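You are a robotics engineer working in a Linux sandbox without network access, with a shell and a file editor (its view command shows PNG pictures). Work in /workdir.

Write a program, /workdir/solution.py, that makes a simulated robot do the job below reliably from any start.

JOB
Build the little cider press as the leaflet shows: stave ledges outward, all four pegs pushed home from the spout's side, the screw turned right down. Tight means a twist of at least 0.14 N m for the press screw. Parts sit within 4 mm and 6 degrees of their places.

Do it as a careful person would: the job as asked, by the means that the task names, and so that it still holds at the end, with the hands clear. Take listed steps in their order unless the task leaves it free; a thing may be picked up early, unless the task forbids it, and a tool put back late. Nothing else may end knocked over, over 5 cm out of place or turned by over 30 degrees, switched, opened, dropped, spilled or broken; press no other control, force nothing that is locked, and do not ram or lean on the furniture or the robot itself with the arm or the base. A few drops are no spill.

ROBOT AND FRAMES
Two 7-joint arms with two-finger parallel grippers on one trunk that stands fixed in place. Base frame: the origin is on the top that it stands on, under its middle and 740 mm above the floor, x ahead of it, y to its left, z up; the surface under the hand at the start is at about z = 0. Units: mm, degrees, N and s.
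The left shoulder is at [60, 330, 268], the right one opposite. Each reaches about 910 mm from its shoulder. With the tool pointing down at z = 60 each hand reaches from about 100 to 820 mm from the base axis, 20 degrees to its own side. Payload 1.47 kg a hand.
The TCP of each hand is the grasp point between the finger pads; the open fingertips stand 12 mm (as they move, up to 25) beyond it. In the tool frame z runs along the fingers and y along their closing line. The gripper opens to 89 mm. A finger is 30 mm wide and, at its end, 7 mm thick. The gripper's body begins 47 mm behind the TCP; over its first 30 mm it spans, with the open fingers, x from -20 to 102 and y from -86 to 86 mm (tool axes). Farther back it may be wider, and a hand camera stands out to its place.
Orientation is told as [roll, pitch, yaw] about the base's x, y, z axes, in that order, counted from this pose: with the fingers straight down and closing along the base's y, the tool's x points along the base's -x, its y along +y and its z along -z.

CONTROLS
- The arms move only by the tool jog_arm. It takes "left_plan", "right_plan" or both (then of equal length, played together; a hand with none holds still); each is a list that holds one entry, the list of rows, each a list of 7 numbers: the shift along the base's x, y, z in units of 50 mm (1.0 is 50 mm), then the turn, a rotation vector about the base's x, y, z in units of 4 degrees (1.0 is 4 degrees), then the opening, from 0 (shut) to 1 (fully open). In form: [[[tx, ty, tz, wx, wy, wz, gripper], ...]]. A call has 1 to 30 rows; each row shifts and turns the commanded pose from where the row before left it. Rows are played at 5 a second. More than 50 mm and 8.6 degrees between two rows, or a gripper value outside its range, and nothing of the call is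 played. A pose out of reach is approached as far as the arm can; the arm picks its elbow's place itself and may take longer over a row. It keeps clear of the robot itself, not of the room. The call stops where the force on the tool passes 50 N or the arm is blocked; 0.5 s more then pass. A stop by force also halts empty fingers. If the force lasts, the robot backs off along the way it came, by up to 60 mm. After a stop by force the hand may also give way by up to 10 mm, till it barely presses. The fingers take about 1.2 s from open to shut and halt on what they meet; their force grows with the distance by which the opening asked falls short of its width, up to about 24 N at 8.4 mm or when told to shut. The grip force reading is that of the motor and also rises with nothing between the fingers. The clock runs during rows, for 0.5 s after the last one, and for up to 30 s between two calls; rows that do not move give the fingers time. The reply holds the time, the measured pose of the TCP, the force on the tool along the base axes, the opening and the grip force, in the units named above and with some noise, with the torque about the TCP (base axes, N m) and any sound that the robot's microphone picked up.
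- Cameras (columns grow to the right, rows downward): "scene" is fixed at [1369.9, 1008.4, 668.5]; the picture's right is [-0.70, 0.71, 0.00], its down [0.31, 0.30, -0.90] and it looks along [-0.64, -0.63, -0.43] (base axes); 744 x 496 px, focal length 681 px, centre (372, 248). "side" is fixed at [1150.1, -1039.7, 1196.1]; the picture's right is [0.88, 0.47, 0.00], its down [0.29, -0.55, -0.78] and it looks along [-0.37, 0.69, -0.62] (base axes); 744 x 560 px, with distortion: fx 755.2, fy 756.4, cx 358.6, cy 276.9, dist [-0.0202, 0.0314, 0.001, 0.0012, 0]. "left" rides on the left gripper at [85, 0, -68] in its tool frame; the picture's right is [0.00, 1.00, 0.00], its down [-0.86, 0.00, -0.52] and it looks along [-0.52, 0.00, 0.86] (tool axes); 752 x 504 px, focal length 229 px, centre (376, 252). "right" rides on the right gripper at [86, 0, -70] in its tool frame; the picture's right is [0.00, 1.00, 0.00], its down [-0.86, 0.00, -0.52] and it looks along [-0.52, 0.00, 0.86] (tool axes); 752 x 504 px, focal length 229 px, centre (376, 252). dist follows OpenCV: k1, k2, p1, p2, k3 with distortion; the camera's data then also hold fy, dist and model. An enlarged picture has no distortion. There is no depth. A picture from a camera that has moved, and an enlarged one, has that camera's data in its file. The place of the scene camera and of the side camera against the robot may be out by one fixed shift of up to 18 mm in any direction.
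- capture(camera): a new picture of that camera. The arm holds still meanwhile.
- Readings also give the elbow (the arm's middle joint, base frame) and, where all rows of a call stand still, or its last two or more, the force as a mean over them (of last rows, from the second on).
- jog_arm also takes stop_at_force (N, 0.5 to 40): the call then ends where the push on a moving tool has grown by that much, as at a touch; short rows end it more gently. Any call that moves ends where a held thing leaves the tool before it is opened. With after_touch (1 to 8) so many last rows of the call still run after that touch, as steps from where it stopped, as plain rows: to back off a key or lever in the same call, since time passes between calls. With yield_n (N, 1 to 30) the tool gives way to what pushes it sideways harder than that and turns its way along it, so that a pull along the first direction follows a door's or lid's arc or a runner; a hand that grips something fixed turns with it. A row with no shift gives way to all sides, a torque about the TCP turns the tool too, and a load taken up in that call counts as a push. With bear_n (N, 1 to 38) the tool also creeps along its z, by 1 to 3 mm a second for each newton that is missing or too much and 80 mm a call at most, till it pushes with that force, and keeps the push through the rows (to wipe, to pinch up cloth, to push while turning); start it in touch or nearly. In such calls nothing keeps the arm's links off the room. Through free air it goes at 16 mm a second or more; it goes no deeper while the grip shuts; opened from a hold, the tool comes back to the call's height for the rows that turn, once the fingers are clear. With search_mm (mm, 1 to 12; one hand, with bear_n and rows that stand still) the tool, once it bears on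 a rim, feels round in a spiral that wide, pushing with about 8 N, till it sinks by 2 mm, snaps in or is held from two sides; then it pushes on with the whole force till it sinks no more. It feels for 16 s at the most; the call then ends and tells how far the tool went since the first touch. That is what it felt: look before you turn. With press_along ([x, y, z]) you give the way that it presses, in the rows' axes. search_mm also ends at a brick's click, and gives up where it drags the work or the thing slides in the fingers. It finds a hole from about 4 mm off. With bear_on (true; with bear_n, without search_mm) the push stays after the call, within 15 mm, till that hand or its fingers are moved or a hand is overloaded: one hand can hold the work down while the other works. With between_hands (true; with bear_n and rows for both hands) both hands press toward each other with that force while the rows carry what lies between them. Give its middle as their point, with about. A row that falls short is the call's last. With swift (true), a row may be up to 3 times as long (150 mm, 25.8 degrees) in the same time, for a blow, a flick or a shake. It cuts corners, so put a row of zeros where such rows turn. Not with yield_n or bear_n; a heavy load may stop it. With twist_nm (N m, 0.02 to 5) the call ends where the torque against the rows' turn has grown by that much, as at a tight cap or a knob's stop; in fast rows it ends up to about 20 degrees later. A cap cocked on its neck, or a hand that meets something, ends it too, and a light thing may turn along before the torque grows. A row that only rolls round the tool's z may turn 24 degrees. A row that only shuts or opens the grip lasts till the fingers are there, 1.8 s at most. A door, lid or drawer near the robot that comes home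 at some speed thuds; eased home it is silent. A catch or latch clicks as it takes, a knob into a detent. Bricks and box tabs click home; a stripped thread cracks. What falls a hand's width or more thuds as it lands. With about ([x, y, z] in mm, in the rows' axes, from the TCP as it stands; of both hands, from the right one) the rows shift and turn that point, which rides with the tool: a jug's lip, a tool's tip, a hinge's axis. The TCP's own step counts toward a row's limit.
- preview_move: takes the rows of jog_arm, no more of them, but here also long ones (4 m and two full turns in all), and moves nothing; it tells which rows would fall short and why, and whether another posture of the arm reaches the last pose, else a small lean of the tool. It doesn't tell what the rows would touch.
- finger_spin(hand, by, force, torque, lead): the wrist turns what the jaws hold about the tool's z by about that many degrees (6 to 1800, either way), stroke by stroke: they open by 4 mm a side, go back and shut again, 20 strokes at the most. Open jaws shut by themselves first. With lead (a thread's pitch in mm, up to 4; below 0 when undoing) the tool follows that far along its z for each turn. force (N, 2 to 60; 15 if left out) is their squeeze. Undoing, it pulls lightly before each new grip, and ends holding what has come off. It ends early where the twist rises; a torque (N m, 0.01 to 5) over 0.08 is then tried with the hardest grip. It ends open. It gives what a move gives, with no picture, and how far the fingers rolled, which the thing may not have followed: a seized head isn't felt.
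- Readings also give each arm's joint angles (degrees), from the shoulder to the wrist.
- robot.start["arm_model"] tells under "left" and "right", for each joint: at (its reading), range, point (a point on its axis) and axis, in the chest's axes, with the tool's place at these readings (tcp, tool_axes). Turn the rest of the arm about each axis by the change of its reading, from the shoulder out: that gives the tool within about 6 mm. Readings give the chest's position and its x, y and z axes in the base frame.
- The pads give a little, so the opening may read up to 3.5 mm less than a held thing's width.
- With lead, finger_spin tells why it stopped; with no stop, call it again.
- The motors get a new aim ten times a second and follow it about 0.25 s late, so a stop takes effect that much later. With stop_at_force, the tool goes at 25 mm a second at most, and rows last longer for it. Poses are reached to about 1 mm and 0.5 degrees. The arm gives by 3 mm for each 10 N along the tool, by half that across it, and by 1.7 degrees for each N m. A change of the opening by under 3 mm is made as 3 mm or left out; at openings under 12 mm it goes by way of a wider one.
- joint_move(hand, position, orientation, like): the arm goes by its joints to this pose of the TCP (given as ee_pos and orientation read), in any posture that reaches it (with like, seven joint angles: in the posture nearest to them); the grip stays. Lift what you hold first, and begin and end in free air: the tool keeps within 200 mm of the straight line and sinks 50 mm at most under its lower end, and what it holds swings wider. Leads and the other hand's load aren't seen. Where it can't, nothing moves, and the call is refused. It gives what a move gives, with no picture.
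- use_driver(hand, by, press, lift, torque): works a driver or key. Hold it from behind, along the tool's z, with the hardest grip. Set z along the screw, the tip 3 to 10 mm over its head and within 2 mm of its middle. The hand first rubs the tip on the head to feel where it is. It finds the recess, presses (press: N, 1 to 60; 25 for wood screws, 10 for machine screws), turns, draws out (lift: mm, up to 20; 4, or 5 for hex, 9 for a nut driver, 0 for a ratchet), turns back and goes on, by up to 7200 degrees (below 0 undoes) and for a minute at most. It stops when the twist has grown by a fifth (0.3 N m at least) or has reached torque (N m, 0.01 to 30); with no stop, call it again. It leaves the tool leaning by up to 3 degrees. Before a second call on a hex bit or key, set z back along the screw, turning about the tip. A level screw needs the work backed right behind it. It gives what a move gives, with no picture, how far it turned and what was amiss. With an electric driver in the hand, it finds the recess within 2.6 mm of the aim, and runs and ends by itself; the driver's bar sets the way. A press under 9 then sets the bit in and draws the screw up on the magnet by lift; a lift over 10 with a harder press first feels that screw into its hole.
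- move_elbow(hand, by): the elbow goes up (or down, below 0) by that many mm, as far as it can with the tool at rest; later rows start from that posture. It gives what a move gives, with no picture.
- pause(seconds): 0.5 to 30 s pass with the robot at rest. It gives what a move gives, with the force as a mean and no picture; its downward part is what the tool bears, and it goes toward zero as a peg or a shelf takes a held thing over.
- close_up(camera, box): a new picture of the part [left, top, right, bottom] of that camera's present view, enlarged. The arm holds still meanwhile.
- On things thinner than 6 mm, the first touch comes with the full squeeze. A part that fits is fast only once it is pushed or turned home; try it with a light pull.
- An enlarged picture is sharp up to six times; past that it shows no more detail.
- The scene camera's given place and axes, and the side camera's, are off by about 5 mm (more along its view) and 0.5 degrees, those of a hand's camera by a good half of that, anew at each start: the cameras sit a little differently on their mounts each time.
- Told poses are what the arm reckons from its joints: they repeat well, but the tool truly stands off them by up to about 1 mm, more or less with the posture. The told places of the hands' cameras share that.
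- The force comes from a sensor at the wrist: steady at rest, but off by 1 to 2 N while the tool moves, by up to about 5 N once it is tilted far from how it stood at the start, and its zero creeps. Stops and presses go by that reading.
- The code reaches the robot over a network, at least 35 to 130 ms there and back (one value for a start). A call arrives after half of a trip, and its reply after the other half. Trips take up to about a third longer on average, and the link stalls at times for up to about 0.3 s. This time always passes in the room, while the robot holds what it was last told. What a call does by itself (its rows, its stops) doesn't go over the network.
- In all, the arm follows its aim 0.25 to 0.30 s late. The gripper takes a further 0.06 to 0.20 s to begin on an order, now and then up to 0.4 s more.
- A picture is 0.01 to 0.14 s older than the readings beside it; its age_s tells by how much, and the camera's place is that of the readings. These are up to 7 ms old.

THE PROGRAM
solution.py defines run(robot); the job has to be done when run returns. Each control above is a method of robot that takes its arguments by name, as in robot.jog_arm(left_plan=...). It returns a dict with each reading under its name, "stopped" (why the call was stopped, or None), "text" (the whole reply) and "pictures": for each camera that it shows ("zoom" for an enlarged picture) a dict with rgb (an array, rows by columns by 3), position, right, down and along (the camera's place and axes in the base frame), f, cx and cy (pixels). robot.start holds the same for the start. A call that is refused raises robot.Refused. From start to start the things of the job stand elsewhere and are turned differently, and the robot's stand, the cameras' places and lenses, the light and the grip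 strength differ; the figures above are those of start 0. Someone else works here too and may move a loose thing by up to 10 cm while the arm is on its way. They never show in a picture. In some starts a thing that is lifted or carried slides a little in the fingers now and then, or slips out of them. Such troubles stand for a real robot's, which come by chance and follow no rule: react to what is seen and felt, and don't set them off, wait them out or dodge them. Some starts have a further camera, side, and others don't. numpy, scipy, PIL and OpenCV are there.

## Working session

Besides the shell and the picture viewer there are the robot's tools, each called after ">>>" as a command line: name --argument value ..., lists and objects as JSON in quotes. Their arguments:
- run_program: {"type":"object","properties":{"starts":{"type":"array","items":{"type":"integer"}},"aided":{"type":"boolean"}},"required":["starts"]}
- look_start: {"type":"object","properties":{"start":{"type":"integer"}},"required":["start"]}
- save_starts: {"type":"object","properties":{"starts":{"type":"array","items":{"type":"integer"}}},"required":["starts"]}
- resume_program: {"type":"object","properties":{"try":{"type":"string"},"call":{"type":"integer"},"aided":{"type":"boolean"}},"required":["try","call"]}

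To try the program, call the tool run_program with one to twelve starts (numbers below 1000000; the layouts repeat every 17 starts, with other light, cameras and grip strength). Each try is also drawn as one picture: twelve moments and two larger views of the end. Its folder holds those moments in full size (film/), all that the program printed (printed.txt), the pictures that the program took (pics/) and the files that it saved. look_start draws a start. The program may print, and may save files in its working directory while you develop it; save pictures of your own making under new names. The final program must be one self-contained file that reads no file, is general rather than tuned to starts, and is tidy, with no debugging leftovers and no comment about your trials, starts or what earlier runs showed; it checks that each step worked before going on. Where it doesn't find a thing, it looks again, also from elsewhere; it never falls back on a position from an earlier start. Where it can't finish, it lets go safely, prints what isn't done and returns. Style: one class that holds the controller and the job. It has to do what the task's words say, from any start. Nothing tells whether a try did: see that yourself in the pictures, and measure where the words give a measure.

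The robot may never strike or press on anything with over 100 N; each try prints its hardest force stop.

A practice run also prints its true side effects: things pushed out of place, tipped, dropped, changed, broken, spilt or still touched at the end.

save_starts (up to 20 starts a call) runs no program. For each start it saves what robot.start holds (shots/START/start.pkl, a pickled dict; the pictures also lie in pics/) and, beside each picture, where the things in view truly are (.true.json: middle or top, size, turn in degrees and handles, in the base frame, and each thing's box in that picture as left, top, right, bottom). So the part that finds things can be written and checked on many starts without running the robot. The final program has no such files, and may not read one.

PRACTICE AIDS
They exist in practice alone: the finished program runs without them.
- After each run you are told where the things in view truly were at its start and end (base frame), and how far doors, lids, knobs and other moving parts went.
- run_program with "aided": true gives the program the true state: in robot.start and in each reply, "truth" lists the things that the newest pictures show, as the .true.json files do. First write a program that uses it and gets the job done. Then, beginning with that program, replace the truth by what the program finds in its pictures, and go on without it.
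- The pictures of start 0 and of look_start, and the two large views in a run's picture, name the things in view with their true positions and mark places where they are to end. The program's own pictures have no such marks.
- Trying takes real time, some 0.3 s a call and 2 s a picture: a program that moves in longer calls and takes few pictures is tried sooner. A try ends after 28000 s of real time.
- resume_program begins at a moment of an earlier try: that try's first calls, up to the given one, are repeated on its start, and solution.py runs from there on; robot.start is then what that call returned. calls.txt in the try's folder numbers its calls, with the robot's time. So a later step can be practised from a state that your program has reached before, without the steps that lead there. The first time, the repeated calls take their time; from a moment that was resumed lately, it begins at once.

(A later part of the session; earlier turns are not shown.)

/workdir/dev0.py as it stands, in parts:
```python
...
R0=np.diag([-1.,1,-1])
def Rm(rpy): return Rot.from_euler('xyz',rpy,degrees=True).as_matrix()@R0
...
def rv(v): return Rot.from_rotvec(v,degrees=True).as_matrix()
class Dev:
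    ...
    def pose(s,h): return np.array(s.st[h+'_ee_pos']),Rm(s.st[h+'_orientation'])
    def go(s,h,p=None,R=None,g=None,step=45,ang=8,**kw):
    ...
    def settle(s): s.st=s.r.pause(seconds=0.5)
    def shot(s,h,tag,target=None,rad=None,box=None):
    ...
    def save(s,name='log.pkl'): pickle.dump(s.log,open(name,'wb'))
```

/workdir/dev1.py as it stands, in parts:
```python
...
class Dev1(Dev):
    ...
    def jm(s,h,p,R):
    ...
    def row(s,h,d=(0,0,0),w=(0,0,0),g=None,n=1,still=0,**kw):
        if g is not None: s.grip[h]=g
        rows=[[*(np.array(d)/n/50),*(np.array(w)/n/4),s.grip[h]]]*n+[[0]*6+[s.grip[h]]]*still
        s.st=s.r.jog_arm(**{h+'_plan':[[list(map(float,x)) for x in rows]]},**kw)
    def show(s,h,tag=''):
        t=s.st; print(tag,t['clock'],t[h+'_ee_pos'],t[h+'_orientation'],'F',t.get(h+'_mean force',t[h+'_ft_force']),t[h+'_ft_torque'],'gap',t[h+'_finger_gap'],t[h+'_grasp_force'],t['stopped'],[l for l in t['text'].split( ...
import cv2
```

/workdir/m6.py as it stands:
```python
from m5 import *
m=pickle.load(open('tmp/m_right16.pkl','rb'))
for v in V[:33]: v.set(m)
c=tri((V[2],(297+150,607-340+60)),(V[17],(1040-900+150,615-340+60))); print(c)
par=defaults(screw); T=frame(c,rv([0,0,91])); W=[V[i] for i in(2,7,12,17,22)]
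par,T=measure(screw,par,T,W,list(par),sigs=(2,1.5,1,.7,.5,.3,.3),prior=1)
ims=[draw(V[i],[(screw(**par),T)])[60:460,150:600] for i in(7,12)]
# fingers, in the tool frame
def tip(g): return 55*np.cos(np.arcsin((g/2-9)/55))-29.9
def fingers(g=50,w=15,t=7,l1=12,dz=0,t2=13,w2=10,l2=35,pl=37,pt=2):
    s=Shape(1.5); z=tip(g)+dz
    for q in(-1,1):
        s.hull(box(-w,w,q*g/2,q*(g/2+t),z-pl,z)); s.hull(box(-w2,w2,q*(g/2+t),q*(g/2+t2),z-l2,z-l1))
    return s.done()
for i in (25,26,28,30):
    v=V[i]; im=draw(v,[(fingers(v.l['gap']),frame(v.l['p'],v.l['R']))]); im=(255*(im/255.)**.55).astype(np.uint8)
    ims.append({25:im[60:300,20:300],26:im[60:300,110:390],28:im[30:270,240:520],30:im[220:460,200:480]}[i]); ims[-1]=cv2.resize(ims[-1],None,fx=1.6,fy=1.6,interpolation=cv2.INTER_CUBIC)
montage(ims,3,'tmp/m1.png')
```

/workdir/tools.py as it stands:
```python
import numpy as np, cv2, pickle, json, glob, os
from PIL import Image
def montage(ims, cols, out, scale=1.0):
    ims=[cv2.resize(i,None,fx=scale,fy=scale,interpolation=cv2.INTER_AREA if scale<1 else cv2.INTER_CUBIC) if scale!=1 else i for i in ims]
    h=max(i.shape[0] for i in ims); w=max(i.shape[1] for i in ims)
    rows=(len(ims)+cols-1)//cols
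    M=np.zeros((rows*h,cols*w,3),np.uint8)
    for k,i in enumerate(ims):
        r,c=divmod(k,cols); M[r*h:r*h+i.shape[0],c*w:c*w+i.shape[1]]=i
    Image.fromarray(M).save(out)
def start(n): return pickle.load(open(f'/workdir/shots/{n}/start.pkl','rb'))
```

View /workdir/tmp/m1.png

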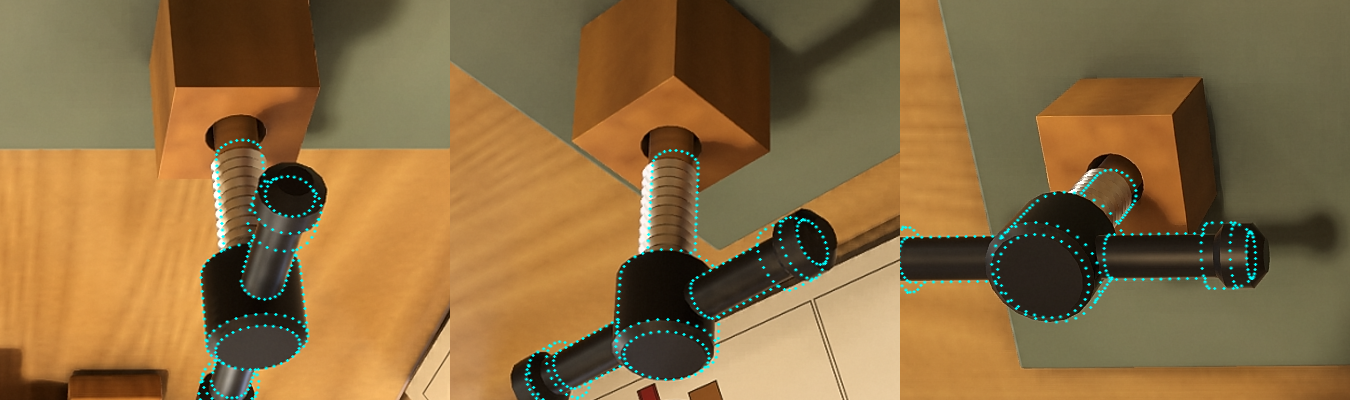

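```bash
cd /workdir
cat > solution.py <<'E'
import sys; sys.path.insert(0,'/workdir')
from dev1 import *
Z=np.array([0,0,1.])
def run(robot):
    d=Dev1(robot); h='left'
    d.jm('right',[400,-300,380],Rm([0,0,-180]))
    B=np.array([493.6,226.9,0]); RB=rv([0,0,2.5]); b=lambda *p:B+RB@np.array(p,float)
    def fine(p,R,tol=.3):
        for k in range(4):
            e,w=d.go(h,p,R,step=15)
            if abs(e).max()<tol: break
    def pick(p,R,w,app=None,lift=330):
        app=-R[:,2] if app is None else app
        d.row(h,g=w/89); d.jm(h,[*(p+60*app)[:2],max(lift,300)],R); d.go(h,p+60*app,R); d.go(h,p+10*app,R,step=20); fine(p,R); d.row(h,g=0); d.show(h,'shut')
        d.go(h,p+45*Z,R,step=10); d.go(h,[p[0],p[1],lift],R); d.settle(); d.show(h,'lifted')
    def push(v,F,tag):
        d.row(h,v,n=int(np.ceil(np.linalg.norm(v)/3)),stop_at_force=F); d.show(h,tag); d.settle(); d.show(h,'   ')
    def leave(w,v):
        d.row(h,g=w/89); d.row(h,v,n=4)
    # near upright first (out of the way)
    for c,yaw,x in(([429.4,350.3],81.2,118),([320.9,382.2],118,-118)):
        pick(np.array([*c,182.]),Rm([0,0,yaw]),48,lift=400)
        R=Rm([0,0,2.5 if x>0 else 182.5]) if 0 else Rm([0,0,182.5]); d.jm(h,b(x,0,400),R); d.go(h,b(x,0,250),R); fine(b(x,0,238),R)
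        d.shot(h,'up',box=[276,130,476,264])
        push([0,0,-40],6,'upright in')
        if d.pose(h)[0][2]>208:
            d.row(h,n=2,bear_n=10,search_mm=4); d.show(h,'search')
            push([0,0,-30],10,'upright in')
        leave(48,[0,0,100])
        if x>0:
            pick(np.array([447.2,460.9,116.]),Rm([0,0,180]),50); R=Rm([0,0,90]); d.jm(h,b(0,0,330),R); d.go(h,b(0,0,190),R); push([0,0,-25],5,'plate'); leave(50,[0,0,150])
    def peg(k,x,z):
        gam=20; head=np.array([610.5,437.4+36*k,22]) if k<3 else None
        def grip(head,u):
            R=rv([0,0,np.degrees(np.arctan2(u[1],u[0]))])@rv([0,-gam,0])@R0
            tipc=head-Z*(7-15*np.sin(np.radians(gam)))+u*6
            return tipc-R[:,2]*25,R
        p,R=grip(head,np.array([-1,0,0.])); pick(p,R,27,app=Z)
        u=RB@[0,1,0.]; p,R=grip(b(x,-24-54-9.3-6,z),u)
        d.jm(h,[p[0],p[1],330],R); d.go(h,p+20*Z,R); fine(p,R); d.shot(h,'peg',box=[276,250,476,384]); d.shot('scene','peg',b(x,-40,z),60)
        push(u*40,12,'peg in'); d.shot('scene','peg',b(x,-40,z),60)
        d.row(h,g=.3); d.row(h,-u*50,n=4); d.row(h,g=0)
        for F in(3,4,4,4,4):
            push(u*(45 if F==3 else 12),F,'peg push'); print('   tcp y',(RB.T@(d.pose(h)[0]-B)).round(1))
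        d.shot('scene','peg',b(x,-40,z),60); d.row(h,-u*25,n=3); d.go(h,[*d.pose(h)[0][:2],330])
    peg(0,118,35)
    pick(np.array([472.65,617.67,42.]),Rm([0,0,192.1]),66,lift=330); R=Rm([0,0,182.5]); d.jm(h,b(0,0,330),R); d.go(h,b(0,0,275),R); fine(b(0,0,262),R); d.shot('scene','beam',b(0,0,200),160)
    push([0,0,-40],10,'beam'); leave(66,[0,0,80]); d.shot('scene','beam',b(0,0,200),160)
    peg(1,118,211)
    d.jm(h,[424,-58,360],Rm([0,0,90.9]))
    pick(np.array([423.94,-58.42,118.]),Rm([0,0,90.9]),44,lift=380); d.shot('scene','screw',[424,-58,330],70)
    R=Rm([0,0,300]); d.jm(h,b(0,0,400),R); d.go(h,b(0,0,360),R); fine(b(0,0,346),R); d.shot('scene','screw',b(0,0,260),70)
    push([0,0,-70],5,'screw in'); d.shot('scene','screw',b(0,0,260),70)
    for k in range(4):
        d.row(h,w=[0,0,-60],d=[0,0,-.5],n=4,twist_nm=.2); d.show(h,'turn')
    d.row(h,g=.5); d.shot('scene','screw',b(0,0,260),70)
    d.save()
E
```

```text
(no output)
```

>>> run_program --starts '[16]'

```text
start 16: the program ran to its end; ended at 242 s after 189 calls; force stops 0; side effects: none; picture: runs/006_start16/film.png
truly, at the start (base frame, mm): press bed middle [493.0, 216.0, 36.0], turned 2.0 degrees; basket stave middle [615.0, -231.0, 58.0], turned 1.0 degrees; basket stave middle [614.0, -181.0, 58.0], turned 1.0 degrees; basket stave middle [614.0, -131.0, 58.0], turned 1.0 degrees; basket stave middle [613.0, -81.0, 58.0], turned 1.0 degrees; basket stave middle [613.0, -31.0, 58.0], turned 1.0 degrees; basket stave middle [543.0, -232.0, 58.0], turned 1.0 degrees; basket stave middle [542.0, -182.0, 58.0], turned 1.0 degrees; basket stave middle [542.0, -132.0, 58.0], turned 1.0 degrees; basket stave middle [541.0, -82.0, 58.0], turned 1.0 degrees;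 basket stave middle [541.0, -32.0, 58.0], turned 1.0 degrees; iron hoop middle [434.0, -188.0, 18.0], turned 91.0 degrees; pressing plate middle [447.0, 461.0, 62.0], turned 108.0 degrees; oak upright middle [429.0, 350.0, 101.0], turned 82.0 degrees; oak upright middle [321.0, 382.0, 101.0], turned -62.0 degrees; dark peg middle [648.0, 355.0, 6.0], turned -105.0 degrees
truly, at the end (base frame, mm): press bed middle [503.0, 224.0, 36.0], turned 10.0 degrees; basket stave middle [615.0, -231.0, 58.0], turned 1.0 degrees; basket stave middle [614.0, -181.0, 58.0], turned 1.0 degrees; basket stave middle [614.0, -131.0, 58.0], turned 1.0 degrees; basket stave middle [613.0, -81.0, 58.0], turned 1.0 degrees; basket stave middle [613.0, -31.0, 58.0], turned 1.0 degrees; basket stave middle [543.0, -232.0, 58.0], turned 1.0 degrees; basket stave middle [542.0, -182.0, 58.0], turned 1.0 degrees; basket stave middle [542.0, -132.0, 58.0], turned 1.0 degrees; basket stave middle [541.0, -82.0, 58.0], turned 1.0 degrees; basket stave middle [541.0, -32.0, 58.0], turned 1.0 degrees; iron hoop middle [434.0, -188.0, 18.0], turned 91.0 degrees; pressing plate middle [502.0, 235.0, 120.0], turned 25.0 degrees; oak upright middle [618.0, 257.0, 123.0], turned -170.0 degrees; oak upright middle [386.0, 215.0, 123.0], turned 10.0 degrees; dark peg middle [648.0, 354.0, 6.0], turned -103.0 degrees
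 0.93, 0.56] [-0.22, -0.05, -0.01] gap 0.0 21.1 None []
   tcp y [118.9 -36.7 232.6]
peg push 200.8 [613.2, 208.6, 232.5] [0.3, -19.8, 92.6] F [0.0, 0.7, -0.1] [-0.1, 0.01, 0.0] gap 0.0 21.2 None []
    201.8 [613.3, 208.2, 232.5] [0.3, -19.8, 92.6] F [-0.17, 0.62, 0.02] [-0.13, 0.0, 0.0] gap 0.0 21.0 None []
   tcp y [118.8 -23.9 232.5]
peg push 203.5 [613.1, 215.4, 232.8] [0.3, -19.5, 92.5] F [-0.1, -0.7, -0.1] [-0.14, -0.02, 0.0] gap 0.0 21.4 stopped in row 4 (left hand): the force on the tool changed by as much as was asked; the commanded pose now lies on the row's line, as far along as the tool got ["stopped in row 4 (left hand): the force on the tool changed by as much as was asked; the commanded pose now lies on the row's line, as far along as the tool got"]
    204.6 [613.0, 215.4, 232.8] [0.3, -19.6, 92.4] F [-0.12, -1.0, -0.05] [-0.12, -0.04, -0.01] gap 0.0 20.6 None []
   tcp y [118.8 -16.7 232.8]
jm left [1.4 0.8 0.1] [0.2 0.1 0.1] [-2.  0.  2. -0. -1.  0.  0.] [ 47.  12.   0.  81.  -0.  87. -42.] 2.1 None
jm left [-0.2 -0.2 -0.3] [0.2 0.1 0.1] [-2.  0.  3. -0. -1.  0.  1.] [ 47.  13.   0.  76.  -0.  91. -42.] 0.9 None
shut 219.6 [424.2, -58.6, 118.7] [0.0, 0.0, 91.0] F [-0.03, 0.39, 0.05] [-0.06, -0.01, 0.0] gap 23.9 25.9 None []
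lifted 224.0 [423.5, -58.4, 380.1] [-0.1, 0.0, 91.0] F [0.06, 0.14, -2.02] [-0.07, 0.04, -0.01] gap 23.9 25.9 None []
jm left [-0.3  0.2  0.2] [-0.19  0.12 -0.1 ] [ 0. -0. -0. -0.  0.  0. -0.] [ 13.  -5.  -0.  94.  -0.  91. 133.] 4.2 None
screw in 233.4 [494.2, 226.8, 344.8] [0.2, 0.1, -60.1] F [0.0, 0.2, -1.9] [-0.04, 0.01, 0.0] gap 23.9 25.7 stopped in row 4 (left hand): the force on the tool changed by as much as was asked; the commanded pose now lies on the row's line, as far along as the tool got ["stopped in row 4 (left hand): the force on the tool changed by as much as was asked; the commanded pose now lies on the row's line, as far along as the tool got"]
    234.5 [494.2, 226.7, 345.1] [0.2, 0.1, -60.1] F [0.11, 0.11, -1.93] [-0.09, 0.05, 0.0] gap 23.9 25.9 None []
turn 236.1 [493.7, 227.1, 344.8] [0.3, 0.0, -119.8] F [-0.1, 0.6, -0.2] [-0.07, -0.04, 0.0] gap 23.9 26.1 None []
turn 237.5 [493.7, 227.2, 344.8] [0.2, -0.2, -179.9] F [0.3, 0.3, 0.4] [-0.03, 0.07, -0.01] gap 23.9 25.8 None []
turn 239.0 [494.1, 226.9, 344.7] [0.2, -0.1, 119.9] F [0.6, 1.1, 2.5] [-0.06, -0.07, 0.0] gap 23.9 26.0 None []
turn 240.3 [494.0, 227.0, 344.8] [0.2, -0.2, 59.8] F [0.0, 0.9, 3.0] [-0.02, -0.08, 0.02] gap 23.9 25.5 None []
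```

```bash
cd /workdir; grep -v '^jm' runs/006_start16/printed.txt | cut -c1-230
```

```text
/workdir/dev1.py:21: RuntimeWarning: divide by zero encountered in scalar divide
  d=np.degrees(Ji@e+(np.eye(7)-Ji@J)@g*(it<45)); q=np.clip(q+d*min(1,25/abs(d).max()),lo+6,hi-6)
shut 13.6 [429.7, 350.1, 182.1] [-0.3, -0.2, 81.2] F [-0.09, 0.19, 0.1] [-0.03, -0.04, 0.0] gap 30.0 26.4 None []
lifted 17.7 [428.9, 350.5, 399.3] [0.1, 0.1, 81.2] F [0.01, -0.11, -1.32] [0.03, -0.03, 0.0] gap 30.0 25.8 None []
upright in 28.8 [611.8, 231.9, 204.4] [0.1, 0.1, -177.3] F [-0.6, 0.4, 0.2] [0.07, 0.06, 0.0] gap 30.0 25.5 stopped in row 14 (left hand): the force on the tool changed by as much as was asked; the commanded pose now lies on the r
    29.8 [611.8, 232.0, 204.4] [0.2, 0.1, -177.3] F [-0.58, 0.2, 0.25] [0.05, 0.04, -0.01] gap 30.0 26.0 None []
shut 41.8 [447.3, 460.8, 116.7] [0.2, -0.4, 179.7] F [0.24, 0.38, 0.17] [-0.1, 0.0, -0.01] gap 29.3 26.2 None []
lifted 46.0 [447.3, 461.1, 329.2] [0.0, 0.0, -179.8] F [-0.02, 0.07, -1.61] [-0.03, -0.01, -0.01] gap 29.3 25.6 None []
plate 51.5 [494.0, 227.0, 174.9] [0.3, 0.1, 89.7] F [-0.1, 0.0, -0.3] [-0.03, 0.01, 0.0] gap 29.3 25.4 stopped in row 8 (left hand): the force on the tool changed by as much as was asked; the commanded pose now lies on the row's l
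    52.6 [494.1, 227.0, 174.9] [0.3, 0.1, 89.7] F [-0.19, -0.03, -0.38] [-0.08, 0.02, 0.0] gap 29.3 25.4 None []
shut 62.1 [320.5, 382.0, 182.1] [-0.1, 0.2, 118.0] F [0.22, 0.37, -0.04] [-0.08, 0.03, 0.0] gap 30.0 26.1 None []
lifted 66.1 [321.4, 382.7, 399.0] [-0.4, 0.0, 118.0] F [0.06, 0.12, -1.53] [-0.03, -0.02, 0.0] gap 30.0 25.9 None []
upright in 77.0 [376.2, 222.1, 204.3] [0.2, -0.1, -177.8] F [-0.4, 0.1, 0.5] [0.02, 0.06, 0.0] gap 30.0 26.2 stopped in row 14 (left hand): the force on the tool changed by as much as was asked; the commanded pose now lies on the 
    78.1 [376.3, 222.1, 204.3] [0.2, -0.1, -177.8] F [-0.26, 0.37, 0.37] [-0.04, 0.1, -0.01] gap 30.0 26.1 None []
no ik [613.05050358 437.4        330.        ]
shut 91.5 [612.8, 437.5, 43.1] [-0.2, -20.2, -179.8] F [-0.01, 1.24, 0.13] [-0.12, -0.01, 0.02] gap 17.9 25.7 None []
lifted 95.9 [612.1, 437.4, 313.9] [0.1, -19.9, 180.0] F [-0.35, 1.04, -0.04] [-0.16, -0.03, 0.06] gap 15.6 26.0 None []
peg in 105.5 [614.4, 176.9, 56.8] [0.2, -20.2, 92.3] F [-0.5, -0.2, 2.3] [-0.03, -0.03, 0.0] gap 15.6 26.1 None []
    106.5 [614.4, 177.1, 56.7] [0.2, -20.2, 92.3] F [-0.59, -0.05, 2.37] [-0.03, -0.07, -0.01] gap 15.6 25.7 None []
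peg push 114.3 [615.0, 166.0, 57.4] [0.1, -20.0, 92.2] F [-0.7, 0.1, 0.6] [-0.16, -0.05, -0.01] gap 0.0 19.9 stopped in row 16 (left hand): the force on the tool changed by as much as was asked; the commanded pose now lies on the 
    115.4 [615.2, 165.8, 56.2] [0.0, -20.0, 92.2] F [-0.43, 0.18, 0.73] [-0.13, -0.05, -0.02] gap 0.0 20.1 None []
   tcp y [118.8 -66.3  56.2]
peg push 116.5 [614.7, 166.0, 56.5] [0.1, -20.0, 92.2] F [-0.1, 0.1, 0.1] [-0.17, 0.0, 0.0] gap 0.0 20.4 stopped in row 3 (left hand): the force on the tool changed by as much as was asked; the commanded pose now lies on the row's
    117.6 [614.7, 166.0, 56.6] [0.1, -20.0, 92.2] F [-0.54, -0.1, 0.34] [-0.16, -0.05, -0.01] gap 0.0 20.1 None []
   tcp y [118.3 -66.1  56.6]
peg push 118.8 [614.5, 166.0, 57.3] [0.0, -20.0, 92.2] F [-0.3, -0.3, 0.0] [-0.14, -0.06, -0.02] gap 0.0 20.4 stopped in row 3 (left hand): the force on the tool changed by as much as was asked; the commanded pose now lies on the 
    119.8 [615.3, 166.2, 56.3] [0.1, -20.0, 92.2] F [-0.57, -0.48, 0.44] [-0.13, -0.08, -0.02] gap 0.0 19.8 None []
   tcp y [118.9 -66.   56.3]
peg push 120.9 [614.9, 166.5, 56.6] [0.1, -20.0, 92.2] F [-0.3, -0.1, 0.4] [-0.12, -0.05, -0.01] gap 0.0 20.7 stopped in row 3 (left hand): the force on the tool changed by as much as was asked; the commanded pose now lies on the 
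    122.0 [614.8, 166.5, 56.6] [0.1, -20.0, 92.2] F [-0.36, 0.47, 0.27] [-0.12, -0.04, -0.01] gap 0.0 21.2 None []
   tcp y [118.5 -65.6  56.6]
peg push 123.1 [614.6, 166.3, 57.0] [0.1, -20.0, 92.2] F [-0.5, 0.1, 0.2] [-0.17, -0.05, -0.01] gap 0.0 19.7 stopped in row 3 (left hand): the force on the tool changed by as much as was asked; the commanded pose now lies on the r
    124.2 [614.7, 166.5, 56.1] [0.0, -20.0, 92.2] F [-0.42, 0.07, 0.54] [-0.17, -0.04, -0.01] gap 0.0 19.4 None []
   tcp y [118.4 -65.6  56.1]
shut 140.3 [472.6, 617.6, 41.9] [0.2, 0.0, -168.0] F [0.18, 0.16, 0.05] [-0.06, 0.15, 0.0] gap 47.9 26.3 None []
lifted 145.6 [473.7, 617.6, 330.7] [0.1, 0.1, -168.0] F [-0.08, -0.12, -3.23] [0.03, -0.01, 0.0] gap 47.9 25.4 None []
beam 156.5 [493.9, 227.3, 228.1] [0.1, -0.2, -177.4] F [0.0, 0.6, -1.6] [-0.02, -0.03, 0.04] gap 47.9 24.9 stopped in row 14 (left hand): the force on the tool changed by as much as was asked; the commanded pose now lies on the ro
    157.6 [494.0, 227.3, 228.1] [0.1, -0.2, -177.5] F [-0.1, 0.67, -2.01] [-0.08, -0.04, 0.03] gap 47.9 25.7 None []
no ik [613.05050358 473.4        330.        ]
shut 168.6 [612.5, 474.3, 43.3] [0.0, -20.3, 179.9] F [-0.16, 3.01, 1.79] [0.04, -0.01, -0.01] gap 17.5 26.1 None []
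lifted 173.2 [611.5, 473.7, 299.0] [0.0, -20.2, -179.7] F [-0.03, 0.6, 0.18] [-0.06, 0.0, 0.0] gap 15.6 25.9 None []
peg in 184.3 [614.5, 171.6, 235.3] [0.0, -19.5, 91.7] F [1.6, -6.1, 2.4] [-0.23, -0.08, -0.12] gap 15.6 26.0 None []
    185.3 [614.3, 171.9, 235.2] [0.0, -19.5, 91.8] F [2.06, -5.75, 1.66] [-0.26, -0.11, -0.15] gap 15.6 25.9 None []
peg push 193.5 [614.5, 171.9, 232.0] [0.3, -19.8, 92.6] F [0.0, 0.8, 0.4] [-0.14, 0.01, 0.01] gap 0.0 21.0 None []
    194.6 [614.6, 171.7, 232.2] [0.3, -19.8, 92.6] F [-0.08, 0.77, 0.53] [-0.18, -0.03, -0.01] gap 0.0 21.4 None []
   tcp y [118.5 -60.4 232.2]
peg push 195.9 [614.2, 183.9, 232.6] [0.3, -19.8, 92.6] F [0.0, 0.7, 0.5] [-0.15, 0.01, 0.0] gap 0.0 21.1 None []
    197.0 [614.4, 183.9, 232.7] [0.3, -19.8, 92.6] F [0.04, 0.73, 0.45] [-0.13, 0.04, 0.02] gap 0.0 20.9 None []
   tcp y [118.8 -48.2 232.7]
peg push 198.4 [613.9, 195.6, 232.5] [0.3, -19.8, 92.6] F [-0.2, 1.2, 0.5] [-0.21, -0.03, -0.01] gap 0.0 21.0 None []
    199.4 [614.0, 195.4, 232.6] [0.3, -19.8, 92.6] F [-0.2, 0.93, 0.56] [-0.22, -0.05, -0.01] gap 0.0 21.1 None []
   tcp y [118.9 -36.7 232.6]
peg push 200.8 [613.2, 208.6, 232.5] [0.3, -19.8, 92.6] F [0.0, 0.7, -0.1] [-0.1, 0.01, 0.0] gap 0.0 21.2 None []
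    201.8 [613.3, 208.2, 232.5] [0.3, -19.8, 92.6] F [-0.17, 0.62, 0.02] [-0.13, 0.0, 0.0] gap 0.0 21.0 None []
   tcp y [118.8 -23.9 232.5]
peg push 203.5 [613.1, 215.4, 232.8] [0.3, -19.5, 92.5] F [-0.1, -0.7, -0.1] [-0.14, -0.02, 0.0] gap 0.0 21.4 stopped in row 4 (left hand): the force on the tool changed by as much as was asked; the commanded pose now lies on the 
    204.6 [613.0, 215.4, 232.8] [0.3, -19.6, 92.4] F [-0.12, -1.0, -0.05] [-0.12, -0.04, -0.01] gap 0.0 20.6 None []
   tcp y [118.8 -16.7 232.8]
shut 219.6 [424.2, -58.6, 118.7] [0.0, 0.0, 91.0] F [-0.03, 0.39, 0.05] [-0.06, -0.01, 0.0] gap 23.9 25.9 None []
lifted 224.0 [423.5, -58.4, 380.1] [-0.1, 0.0, 91.0] F [0.06, 0.14, -2.02] [-0.07, 0.04, -0.01] gap 23.9 25.9 None []
screw in 233.4 [494.2, 226.8, 344.8] [0.2, 0.1, -60.1] F [0.0, 0.2, -1.9] [-0.04, 0.01, 0.0] gap 23.9 25.7 stopped in row 4 (left hand): the force on the tool changed by as much as was asked; the commanded pose now lies on the row
    234.5 [494.2, 226.7, 345.1] [0.2, 0.1, -60.1] F [0.11, 0.11, -1.93] [-0.09, 0.05, 0.0] gap 23.9 25.9 None []
turn 236.1 [493.7, 227.1, 344.8] [0.3, 0.0, -119.8] F [-0.1, 0.6, -0.2] [-0.07, -0.04, 0.0] gap 23.9 26.1 None []
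turn 237.5 [493.7, 227.2, 344.8] [0.2, -0.2, -179.9] F [0.3, 0.3, 0.4] [-0.03, 0.07, -0.01] gap 23.9 25.8 None []
turn 239.0 [494.1, 226.9, 344.7] [0.2, -0.1, 119.9] F [0.6, 1.1, 2.5] [-0.06, -0.07, 0.0] gap 23.9 26.0 None []
turn 240.3 [494.0, 227.0, 344.8] [0.2, -0.2, 59.8] F [0.0, 0.9, 3.0] [-0.02, -0.08, 0.02] gap 23.9 25.5 None []
```

```bash
cd /workdir; python3 - <<'E'
from tools import *
L=pickle.load(open('runs/006_start16/log.pkl','rb'))
print([(i,l['tag'],l['cam']) for i,l in enumerate(L)])
montage([L[i]['rgb'] for i in (2,4,5,7,10,11,12,13,15)],3,'tmp/m1.png',0.66)
E
```

```text
[(0, 'up', 'left'), (1, 'up', 'left'), (2, 'peg', 'left'), (3, 'peg', 'scene'), (4, 'peg', 'scene'), (5, 'peg', 'scene'), (6, 'beam', 'scene'), (7, 'beam', 'scene'), (8, 'peg', 'left'), (9, 'peg', 'scene'), (10, 'peg', 'scene'), (11, 'peg', 'scene'), (12, 'screw', 'scene'), (13, 'screw', 'scene'), (14, 'screw', 'scene'), (15, 'screw', 'scene')]
```

View /workdir/tmp/m1.png

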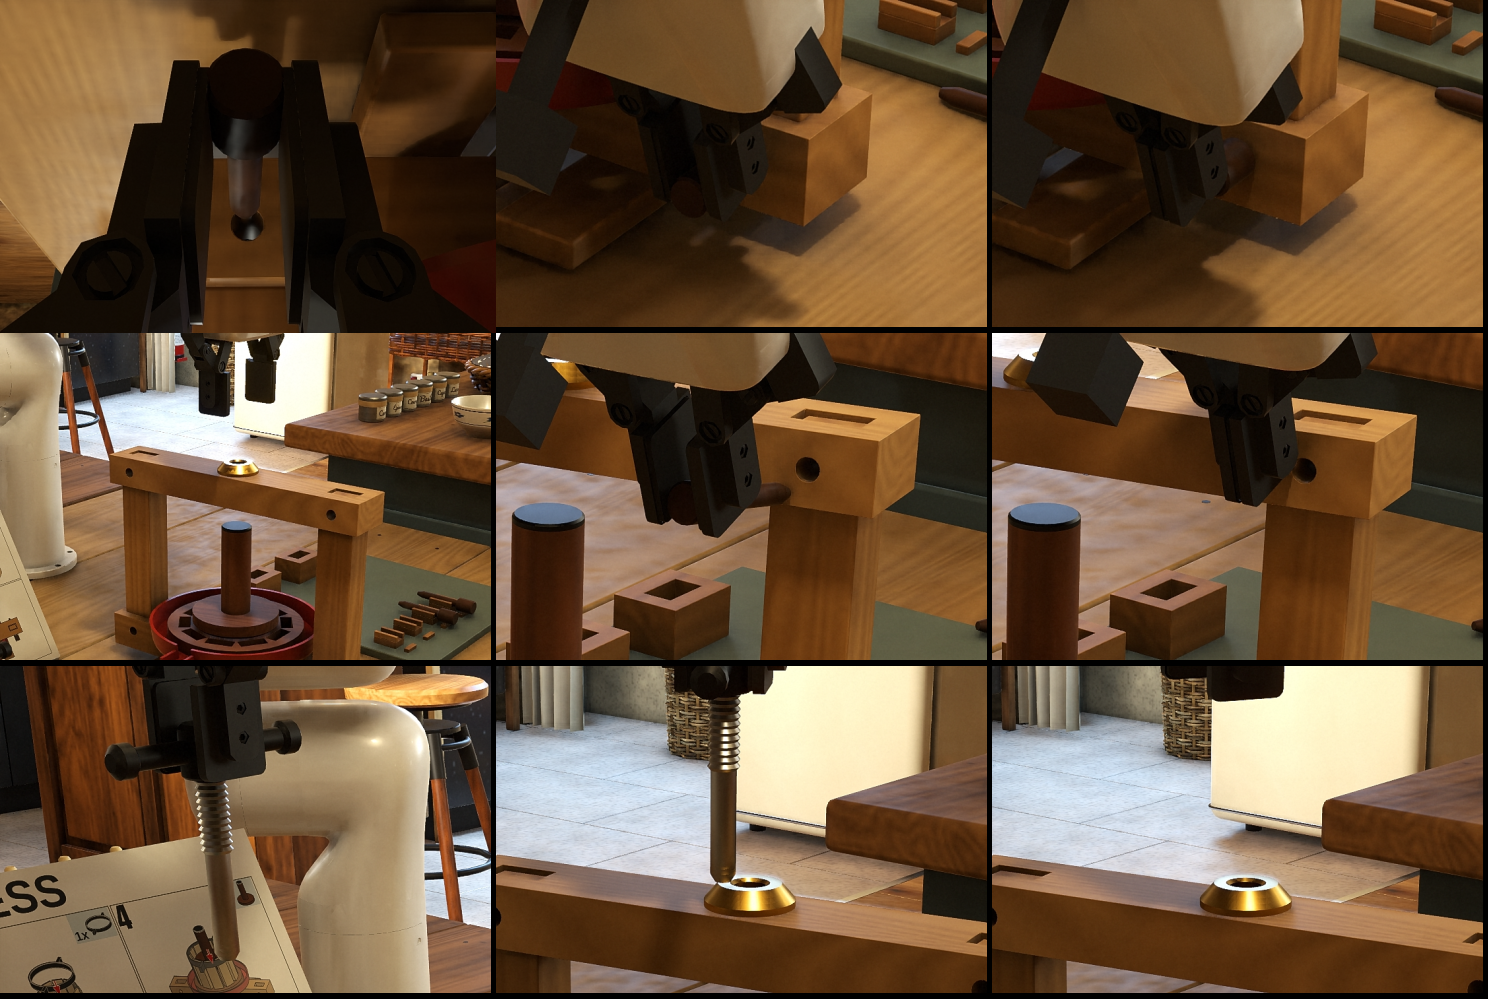

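```bash
cd /workdir
awk '$2>105 && $2<132' runs/006_start16/calls.txt | cut -c1-80
```

```text
80 105.5 s jog_arm
81 106.5 s pause
82 106.5 s close_up
83 107.7 s jog_arm
84 109.1 s jog_arm
85 110.5 s jog_arm
86 114.3 s jog_arm
87 115.4 s pause
88 116.5 s jog_arm
89 117.6 s pause
90 118.8 s jog_arm
91 119.8 s pause
92 120.9 s jog_arm
93 122.0 s pause
94 123.1 s jog_arm
95 124.2 s pause
96 124.2 s close_up
97 125.4 s jog_arm
98 127.5 s jog_arm
99 129.3 s jog_arm
100 131.3 s joint_move
```

```bash
cd /workdir; sed -i "s/t\['stopped'\],\[l for l in/str(t['stopped'])[:30],[l[:150] for l in/; s/'left joints','right joints'))/'left joints','right joints','stopped in'))/; s/25\/abs(d).max()/25\/(1e-9+abs(d).max())/" dev1.py
cat > solution.py <<'E'
import sys; sys.path.insert(0,'/workdir')
from dev1 import *
Z=np.array([0,0,1.])
def run(robot):
    s0=pickle.load(open('/workdir/shots/16/start.pkl','rb'))
    for k in('arm_model','pictures'): robot.start[k]=s0[k]
    d=Dev1(robot); h='left'; d.grip[h]=0
    B=np.array([493.6,226.9,0]); RB=rv([0,0,2.5]); b=lambda *p:B+RB@np.array(p,float); u=RB@[0,1,0.]
    p0,R=d.pose(h)
    def loc(tag): d.settle(); d.show(h,tag); print('      y',(RB.T@(d.pose(h)[0]-B)).round(1))
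    def look():
        d.go(h,p0-u*30,R); d.go(h,p0-u*30+[60,0,60],R); d.settle(); d.shot('scene','peg',b(118,-30,35),35); d.go(h,p0-u*30,R)
    def pull():
        d.row(h,g=.3); d.go(h,b(118,-49,57),R,step=10); d.row(h,g=0); loc('grip')
        for k in range(4): d.row(h,-u*.8); loc('pull')
        d.row(h,g=.3); d.go(h,p0-u*30,R); d.row(h,g=0)
    look(); pull(); look()
    r='right'; d.row(r,g=0); Rr=Rm([0,0,-90]); d.jm(r,b(0,-35,300),Rr); d.go(r,b(0,-37,200),Rr); 
    d.go(r,b(0,-40,100),Rr); d.row(r,[0,0,-20],n=7,stop_at_force=4); d.row(r,n=8,bear_n=35,bear_on=True); d.show(r,'hold')
    d.go(h,p0-u*5,R,step=10)
    for k in range(13): d.row(h,u*1); loc('push')
    d.show(r,'hold'); look(); pull(); look()
    d.save()
E
```

```text
(no output)
```

>>> resume_program --try "006_start16" --call 87

```text
start 16: the program ran to its end; ended at 202 s after 82 calls; force stops 0; side effects: none; picture: runs/007_start16/film.png
truly, at the start (base frame, mm): press bed middle [493.0, 216.0, 36.0], turned 2.0 degrees; basket stave middle [615.0, -231.0, 58.0], turned 1.0 degrees; basket stave middle [614.0, -181.0, 58.0], turned 1.0 degrees; basket stave middle [614.0, -131.0, 58.0], turned 1.0 degrees; basket stave middle [613.0, -81.0, 58.0], turned 1.0 degrees; basket stave middle [613.0, -31.0, 58.0], turned 1.0 degrees; basket stave middle [543.0, -232.0, 58.0], turned 1.0 degrees; basket stave middle [542.0, -182.0, 58.0], turned 1.0 degrees; basket stave middle [542.0, -132.0, 58.0], turned 1.0 degrees; basket stave middle [541.0, -82.0, 58.0], turned 1.0 degrees; basket stave middle [541.0, -32.0, 58.0], turned 1.0 degrees; iron hoop middle [434.0, -188.0, 18.0], turned 91.0 degrees; pressing plate middle [447.0, 461.0, 62.0], turned 108.0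 degrees; oak upright middle [429.0, 350.0, 101.0], turned 82.0 degrees; oak upright middle [321.0, 382.0, 101.0], turned -62.0 degrees; dark peg middle [648.0, 355.0, 6.0], turned -105.0 degrees
truly, at the end (base frame, mm): press bed middle [494.0, 217.0, 36.0], turned 3.0 degrees; basket stave middle [615.0, -231.0, 58.0], turned 1.0 degrees; basket stave middle [614.0, -181.0, 58.0], turned 1.0 degrees; basket stave middle [614.0, -131.0, 58.0], turned 1.0 degrees; basket stave middle [613.0, -81.0, 58.0], turned 1.0 degrees; basket stave middle [613.0, -31.0, 58.0], turned 1.0 degrees; basket stave middle [543.0, -232.0, 58.0], turned 1.0 degrees; basket stave middle [542.0, -182.0, 58.0], turned 1.0 degrees; basket stave middle [542.0, -132.0, 58.0], turned 1.0 degrees; basket stave middle [541.0, -82.0, 58.0], turned 1.0 degrees; basket stave middle [541.0, -32.0, 58.0], turned 1.0 degrees; iron hoop middle [434.0, -188.0, 18.0], turned 91.0 degrees; pressing plate middle [493.0, 227.0, 120.0], turned 18.0 degrees; oak upright middle [611.0, 235.0, 123.0], turned -177.0 degrees; oak upright middle [375.0, 222.0, 123.0], turned 3.0 degrees; dark peg middle [648.0, 355.0, 6.0], turned -105.0 degrees
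0.17] [-0.11, -0.02, -0.01] gap 0.0 18.4 None []
      y [119.  -70.2  56.3]
push 158.2 [615.5, 164.0, 56.2] [0.0, -20.1, 92.1] F [-0.33, 0.95, 0.36] [-0.18, -0.03, -0.01] gap 0.0 18.3 None []
      y [119.  -68.2  56.2]
push 160.0 [615.5, 165.2, 56.0] [0.0, -20.1, 92.1] F [-0.11, 0.78, 0.36] [-0.15, -0.01, 0.0] gap 0.0 18.8 None []
      y [119.1 -67.   56. ]
push 161.8 [615.5, 165.1, 56.0] [0.0, -20.1, 92.1] F [-0.09, 0.81, 0.35] [-0.13, -0.02, -0.01] gap 0.0 18.5 None []
      y [119.1 -67.1  56. ]
push 163.6 [615.5, 166.3, 56.2] [0.0, -20.0, 92.1] F [-0.18, -0.33, 0.33] [-0.18, -0.06, -0.02] gap 0.0 20.3 None []
      y [119.1 -65.9  56.2]
push 165.4 [615.5, 166.4, 56.2] [0.0, -19.9, 92.0] F [-0.26, -1.75, 0.32] [-0.25, -0.04, -0.01] gap 0.0 20.6 None []
      y [119.1 -65.8  56.2]
push 167.3 [615.3, 166.4, 56.5] [-0.1, -19.8, 92.0] F [0.47, -2.74, 0.39] [-0.26, -0.05, -0.03] gap 0.0 20.4 None []
      y [118.9 -65.8  56.5]
push 169.1 [615.1, 166.7, 57.2] [-0.1, -19.6, 91.9] F [0.85, -4.48, 0.4] [-0.26, -0.07, -0.04] gap 0.0 20.4 None []
      y [118.8 -65.4  57.2]
push 170.9 [615.1, 166.7, 57.4] [0.0, -19.6, 91.8] F [0.05, -5.07, 0.41] [-0.3, -0.05, -0.02] gap 0.0 19.7 None []
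      y [118.8 -65.4  57.4]
push 172.7 [615.0, 166.8, 57.5] [-0.1, -19.5, 91.8] F [0.88, -6.01, 0.4] [-0.26, -0.07, -0.04] gap 0.0 20.0 None []
      y [118.7 -65.3  57.5]
push 174.6 [615.3, 167.6, 57.1] [0.0, -19.6, 91.8] F [0.18, -5.58, 0.37] [-0.32, -0.05, -0.02] gap 0.0 20.6 None []
      y [119.  -64.6  57.1]
push 176.4 [615.3, 169.0, 58.1] [-0.1, -19.5, 91.8] F [1.18, -5.69, -0.66] [-0.32, -0.07, -0.05] gap 0.0 19.4 None []
      y [119.1 -63.2  58.1]
hold 176.4 [466.4, 42.6, 170.4] [-0.1, 0.1, -117.2] F [0.34, 0.07, -0.11] [-0.03, 0.04, 0.0] gap 0.0 20.8 None []
grip 186.1 [614.3, 183.4, 57.4] [-0.1, -19.7, 92.0] F [0.34, 1.04, -0.02] [-0.14, -0.04, -0.03] gap 15.6 26.4 None []
      y [118.7 -48.7  57.4]
pull 187.9 [614.2, 182.1, 57.3] [-0.1, -19.7, 92.0] F [0.41, 0.96, 0.41] [-0.12, -0.05, -0.06] gap 15.6 26.1 None []
      y [118.5 -50.   57.3]
pull 189.7 [614.2, 182.1, 57.3] [-0.1, -19.7, 92.0] F [0.38, 0.87, 0.37] [-0.15, -0.01, -0.04] gap 15.6 25.8 None []
      y [118.5 -50.   57.3]
pull 191.6 [614.2, 180.6, 57.4] [-0.1, -19.7, 92.0] F [0.62, 1.29, 0.29] [-0.13, 0.01, -0.04] gap 15.6 26.1 None []
      y [118.5 -51.5  57.4]
pull 193.4 [614.1, 179.2, 57.5] [-0.1, -19.7, 91.9] F [0.6, 1.35, 0.15] [-0.18, 0.01, -0.05] gap 15.6 26.2 None []
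      y [118.3 -52.9  57.5]
```

```bash
cd /workdir; d=$(ls -d runs/007*); echo $d; grep -v '^jm' $d/printed.txt | paste - - | sed 's/\[[-0-9., ]*\] \[[-0-9., ]*\] F/F/' | cut -c1-200; python3 - <<E
from tools import *
L=pickle.load(open('$d/log.pkl','rb'))
montage([(255*(l['rgb']/255.)**.6).astype(np.uint8) for l in L],4,'tmp/m1.png',0.5)
E
```

```text
runs/007_start16
grip 125.8 F [-0.08, 0.88, 0.31] [-0.14, -0.01, 0.0] gap 15.6 26.0 None []	      y [117.7 -49.1  56.8]
pull 127.8 F [-0.52, 0.77, 0.33] [-0.09, -0.03, 0.01] gap 15.6 25.8 None []	      y [117.9 -49.7  57.3]
pull 129.8 F [-0.33, 0.81, 0.12] [-0.14, -0.04, -0.01] gap 15.6 26.2 None []	      y [117.7 -51.3  57.2]
pull 131.6 F [-0.28, 0.8, 0.12] [-0.17, -0.03, 0.0] gap 15.6 25.8 None []	      y [117.7 -51.3  57.2]
pull 133.4 F [-0.44, 0.68, 0.11] [-0.1, -0.05, 0.0] gap 15.6 26.3 None []	      y [117.4 -52.8  57.4]
no ik [495.12667856 191.93331224 300.        ]	hold 150.6 F [0.36, 0.16, 0.0] [0.02, 0.02, 0.0] gap 0.0 21.6 None []
push 154.5 F [-0.22, 0.78, 0.16] [-0.13, -0.05, -0.02] gap 0.0 18.1 None []	      y [119.  -70.2  56.3]
push 156.3 F [-0.25, 0.76, 0.17] [-0.11, -0.02, -0.01] gap 0.0 18.4 None []	      y [119.  -70.2  56.3]
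push 158.2 F [-0.33, 0.95, 0.36] [-0.18, -0.03, -0.01] gap 0.0 18.3 None []	      y [119.  -68.2  56.2]
push 160.0 F [-0.11, 0.78, 0.36] [-0.15, -0.01, 0.0] gap 0.0 18.8 None []	      y [119.1 -67.   56. ]
push 161.8 F [-0.09, 0.81, 0.35] [-0.13, -0.02, -0.01] gap 0.0 18.5 None []	      y [119.1 -67.1  56. ]
push 163.6 F [-0.18, -0.33, 0.33] [-0.18, -0.06, -0.02] gap 0.0 20.3 None []	      y [119.1 -65.9  56.2]
push 165.4 F [-0.26, -1.75, 0.32] [-0.25, -0.04, -0.01] gap 0.0 20.6 None []	      y [119.1 -65.8  56.2]
push 167.3 F [0.47, -2.74, 0.39] [-0.26, -0.05, -0.03] gap 0.0 20.4 None []	      y [118.9 -65.8  56.5]
push 169.1 F [0.85, -4.48, 0.4] [-0.26, -0.07, -0.04] gap 0.0 20.4 None []	      y [118.8 -65.4  57.2]
push 170.9 F [0.05, -5.07, 0.41] [-0.3, -0.05, -0.02] gap 0.0 19.7 None []	      y [118.8 -65.4  57.4]
push 172.7 F [0.88, -6.01, 0.4] [-0.26, -0.07, -0.04] gap 0.0 20.0 None []	      y [118.7 -65.3  57.5]
push 174.6 F [0.18, -5.58, 0.37] [-0.32, -0.05, -0.02] gap 0.0 20.6 None []	      y [119.  -64.6  57.1]
push 176.4 F [1.18, -5.69, -0.66] [-0.32, -0.07, -0.05] gap 0.0 19.4 None []	      y [119.1 -63.2  58.1]
hold 176.4 F [0.34, 0.07, -0.11] [-0.03, 0.04, 0.0] gap 0.0 20.8 None []	grip 186.1 [614.3, 183.4, 57.4] [-0.1, -19.7, 92.0] F [0.34, 1.04, -0.02] [-0.14, -0.04, -0.03] gap 15.6 26.4 None []
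      y [118.7 -48.7  57.4]	pull 187.9 F [0.41, 0.96, 0.41] [-0.12, -0.05, -0.06] gap 15.6 26.1 None []
      y [118.5 -50.   57.3]	pull 189.7 F [0.38, 0.87, 0.37] [-0.15, -0.01, -0.04] gap 15.6 25.8 None []
      y [118.5 -50.   57.3]	pull 191.6 F [0.62, 1.29, 0.29] [-0.13, 0.01, -0.04] gap 15.6 26.1 None []
      y [118.5 -51.5  57.4]	pull 193.4 F [0.6, 1.35, 0.15] [-0.18, 0.01, -0.05] gap 15.6 26.2 None []
      y [118.3 -52.9  57.5]	
```

View /workdir/tmp/m1.png

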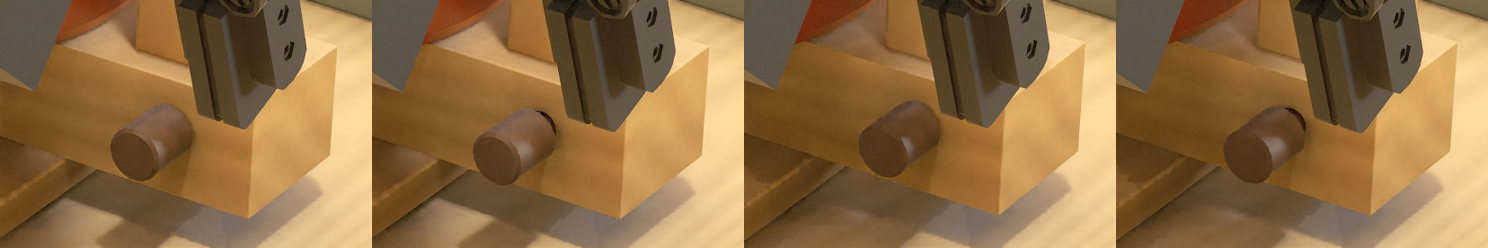

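```bash
cd /workdir; python3 - <<'E'
s=open('solution.py').read()
s=s.replace("    look(); pull(); look()\n    r=","    look()\n    r=")
s=s.replace("Rr=Rm([0,0,-90]); d.jm(r,b(0,-35,300),Rr); d.go(r,b(0,-37,200),Rr); ","Rr=Rm([0,0,100]); d.jm(r,b(-20,-120,250),Rr); d.go(r,b(-20,-63,200),Rr)")
s=s.replace("b(0,-40,100)","b(-20,-63,105)")
s=s.replace("for k in range(13): d.row(h,u*1); loc('push')","for k in range(13): d.row(h,u*2); loc('push')")
s=s.replace("d.show(r,'hold'); look(); pull(); look()","d.show(r,'hold'); look(); pull(); look(); d.row(r,[0,0,50],n=4)")
open('solution.py','w').write(s)
E
```

```text
(no output)
```

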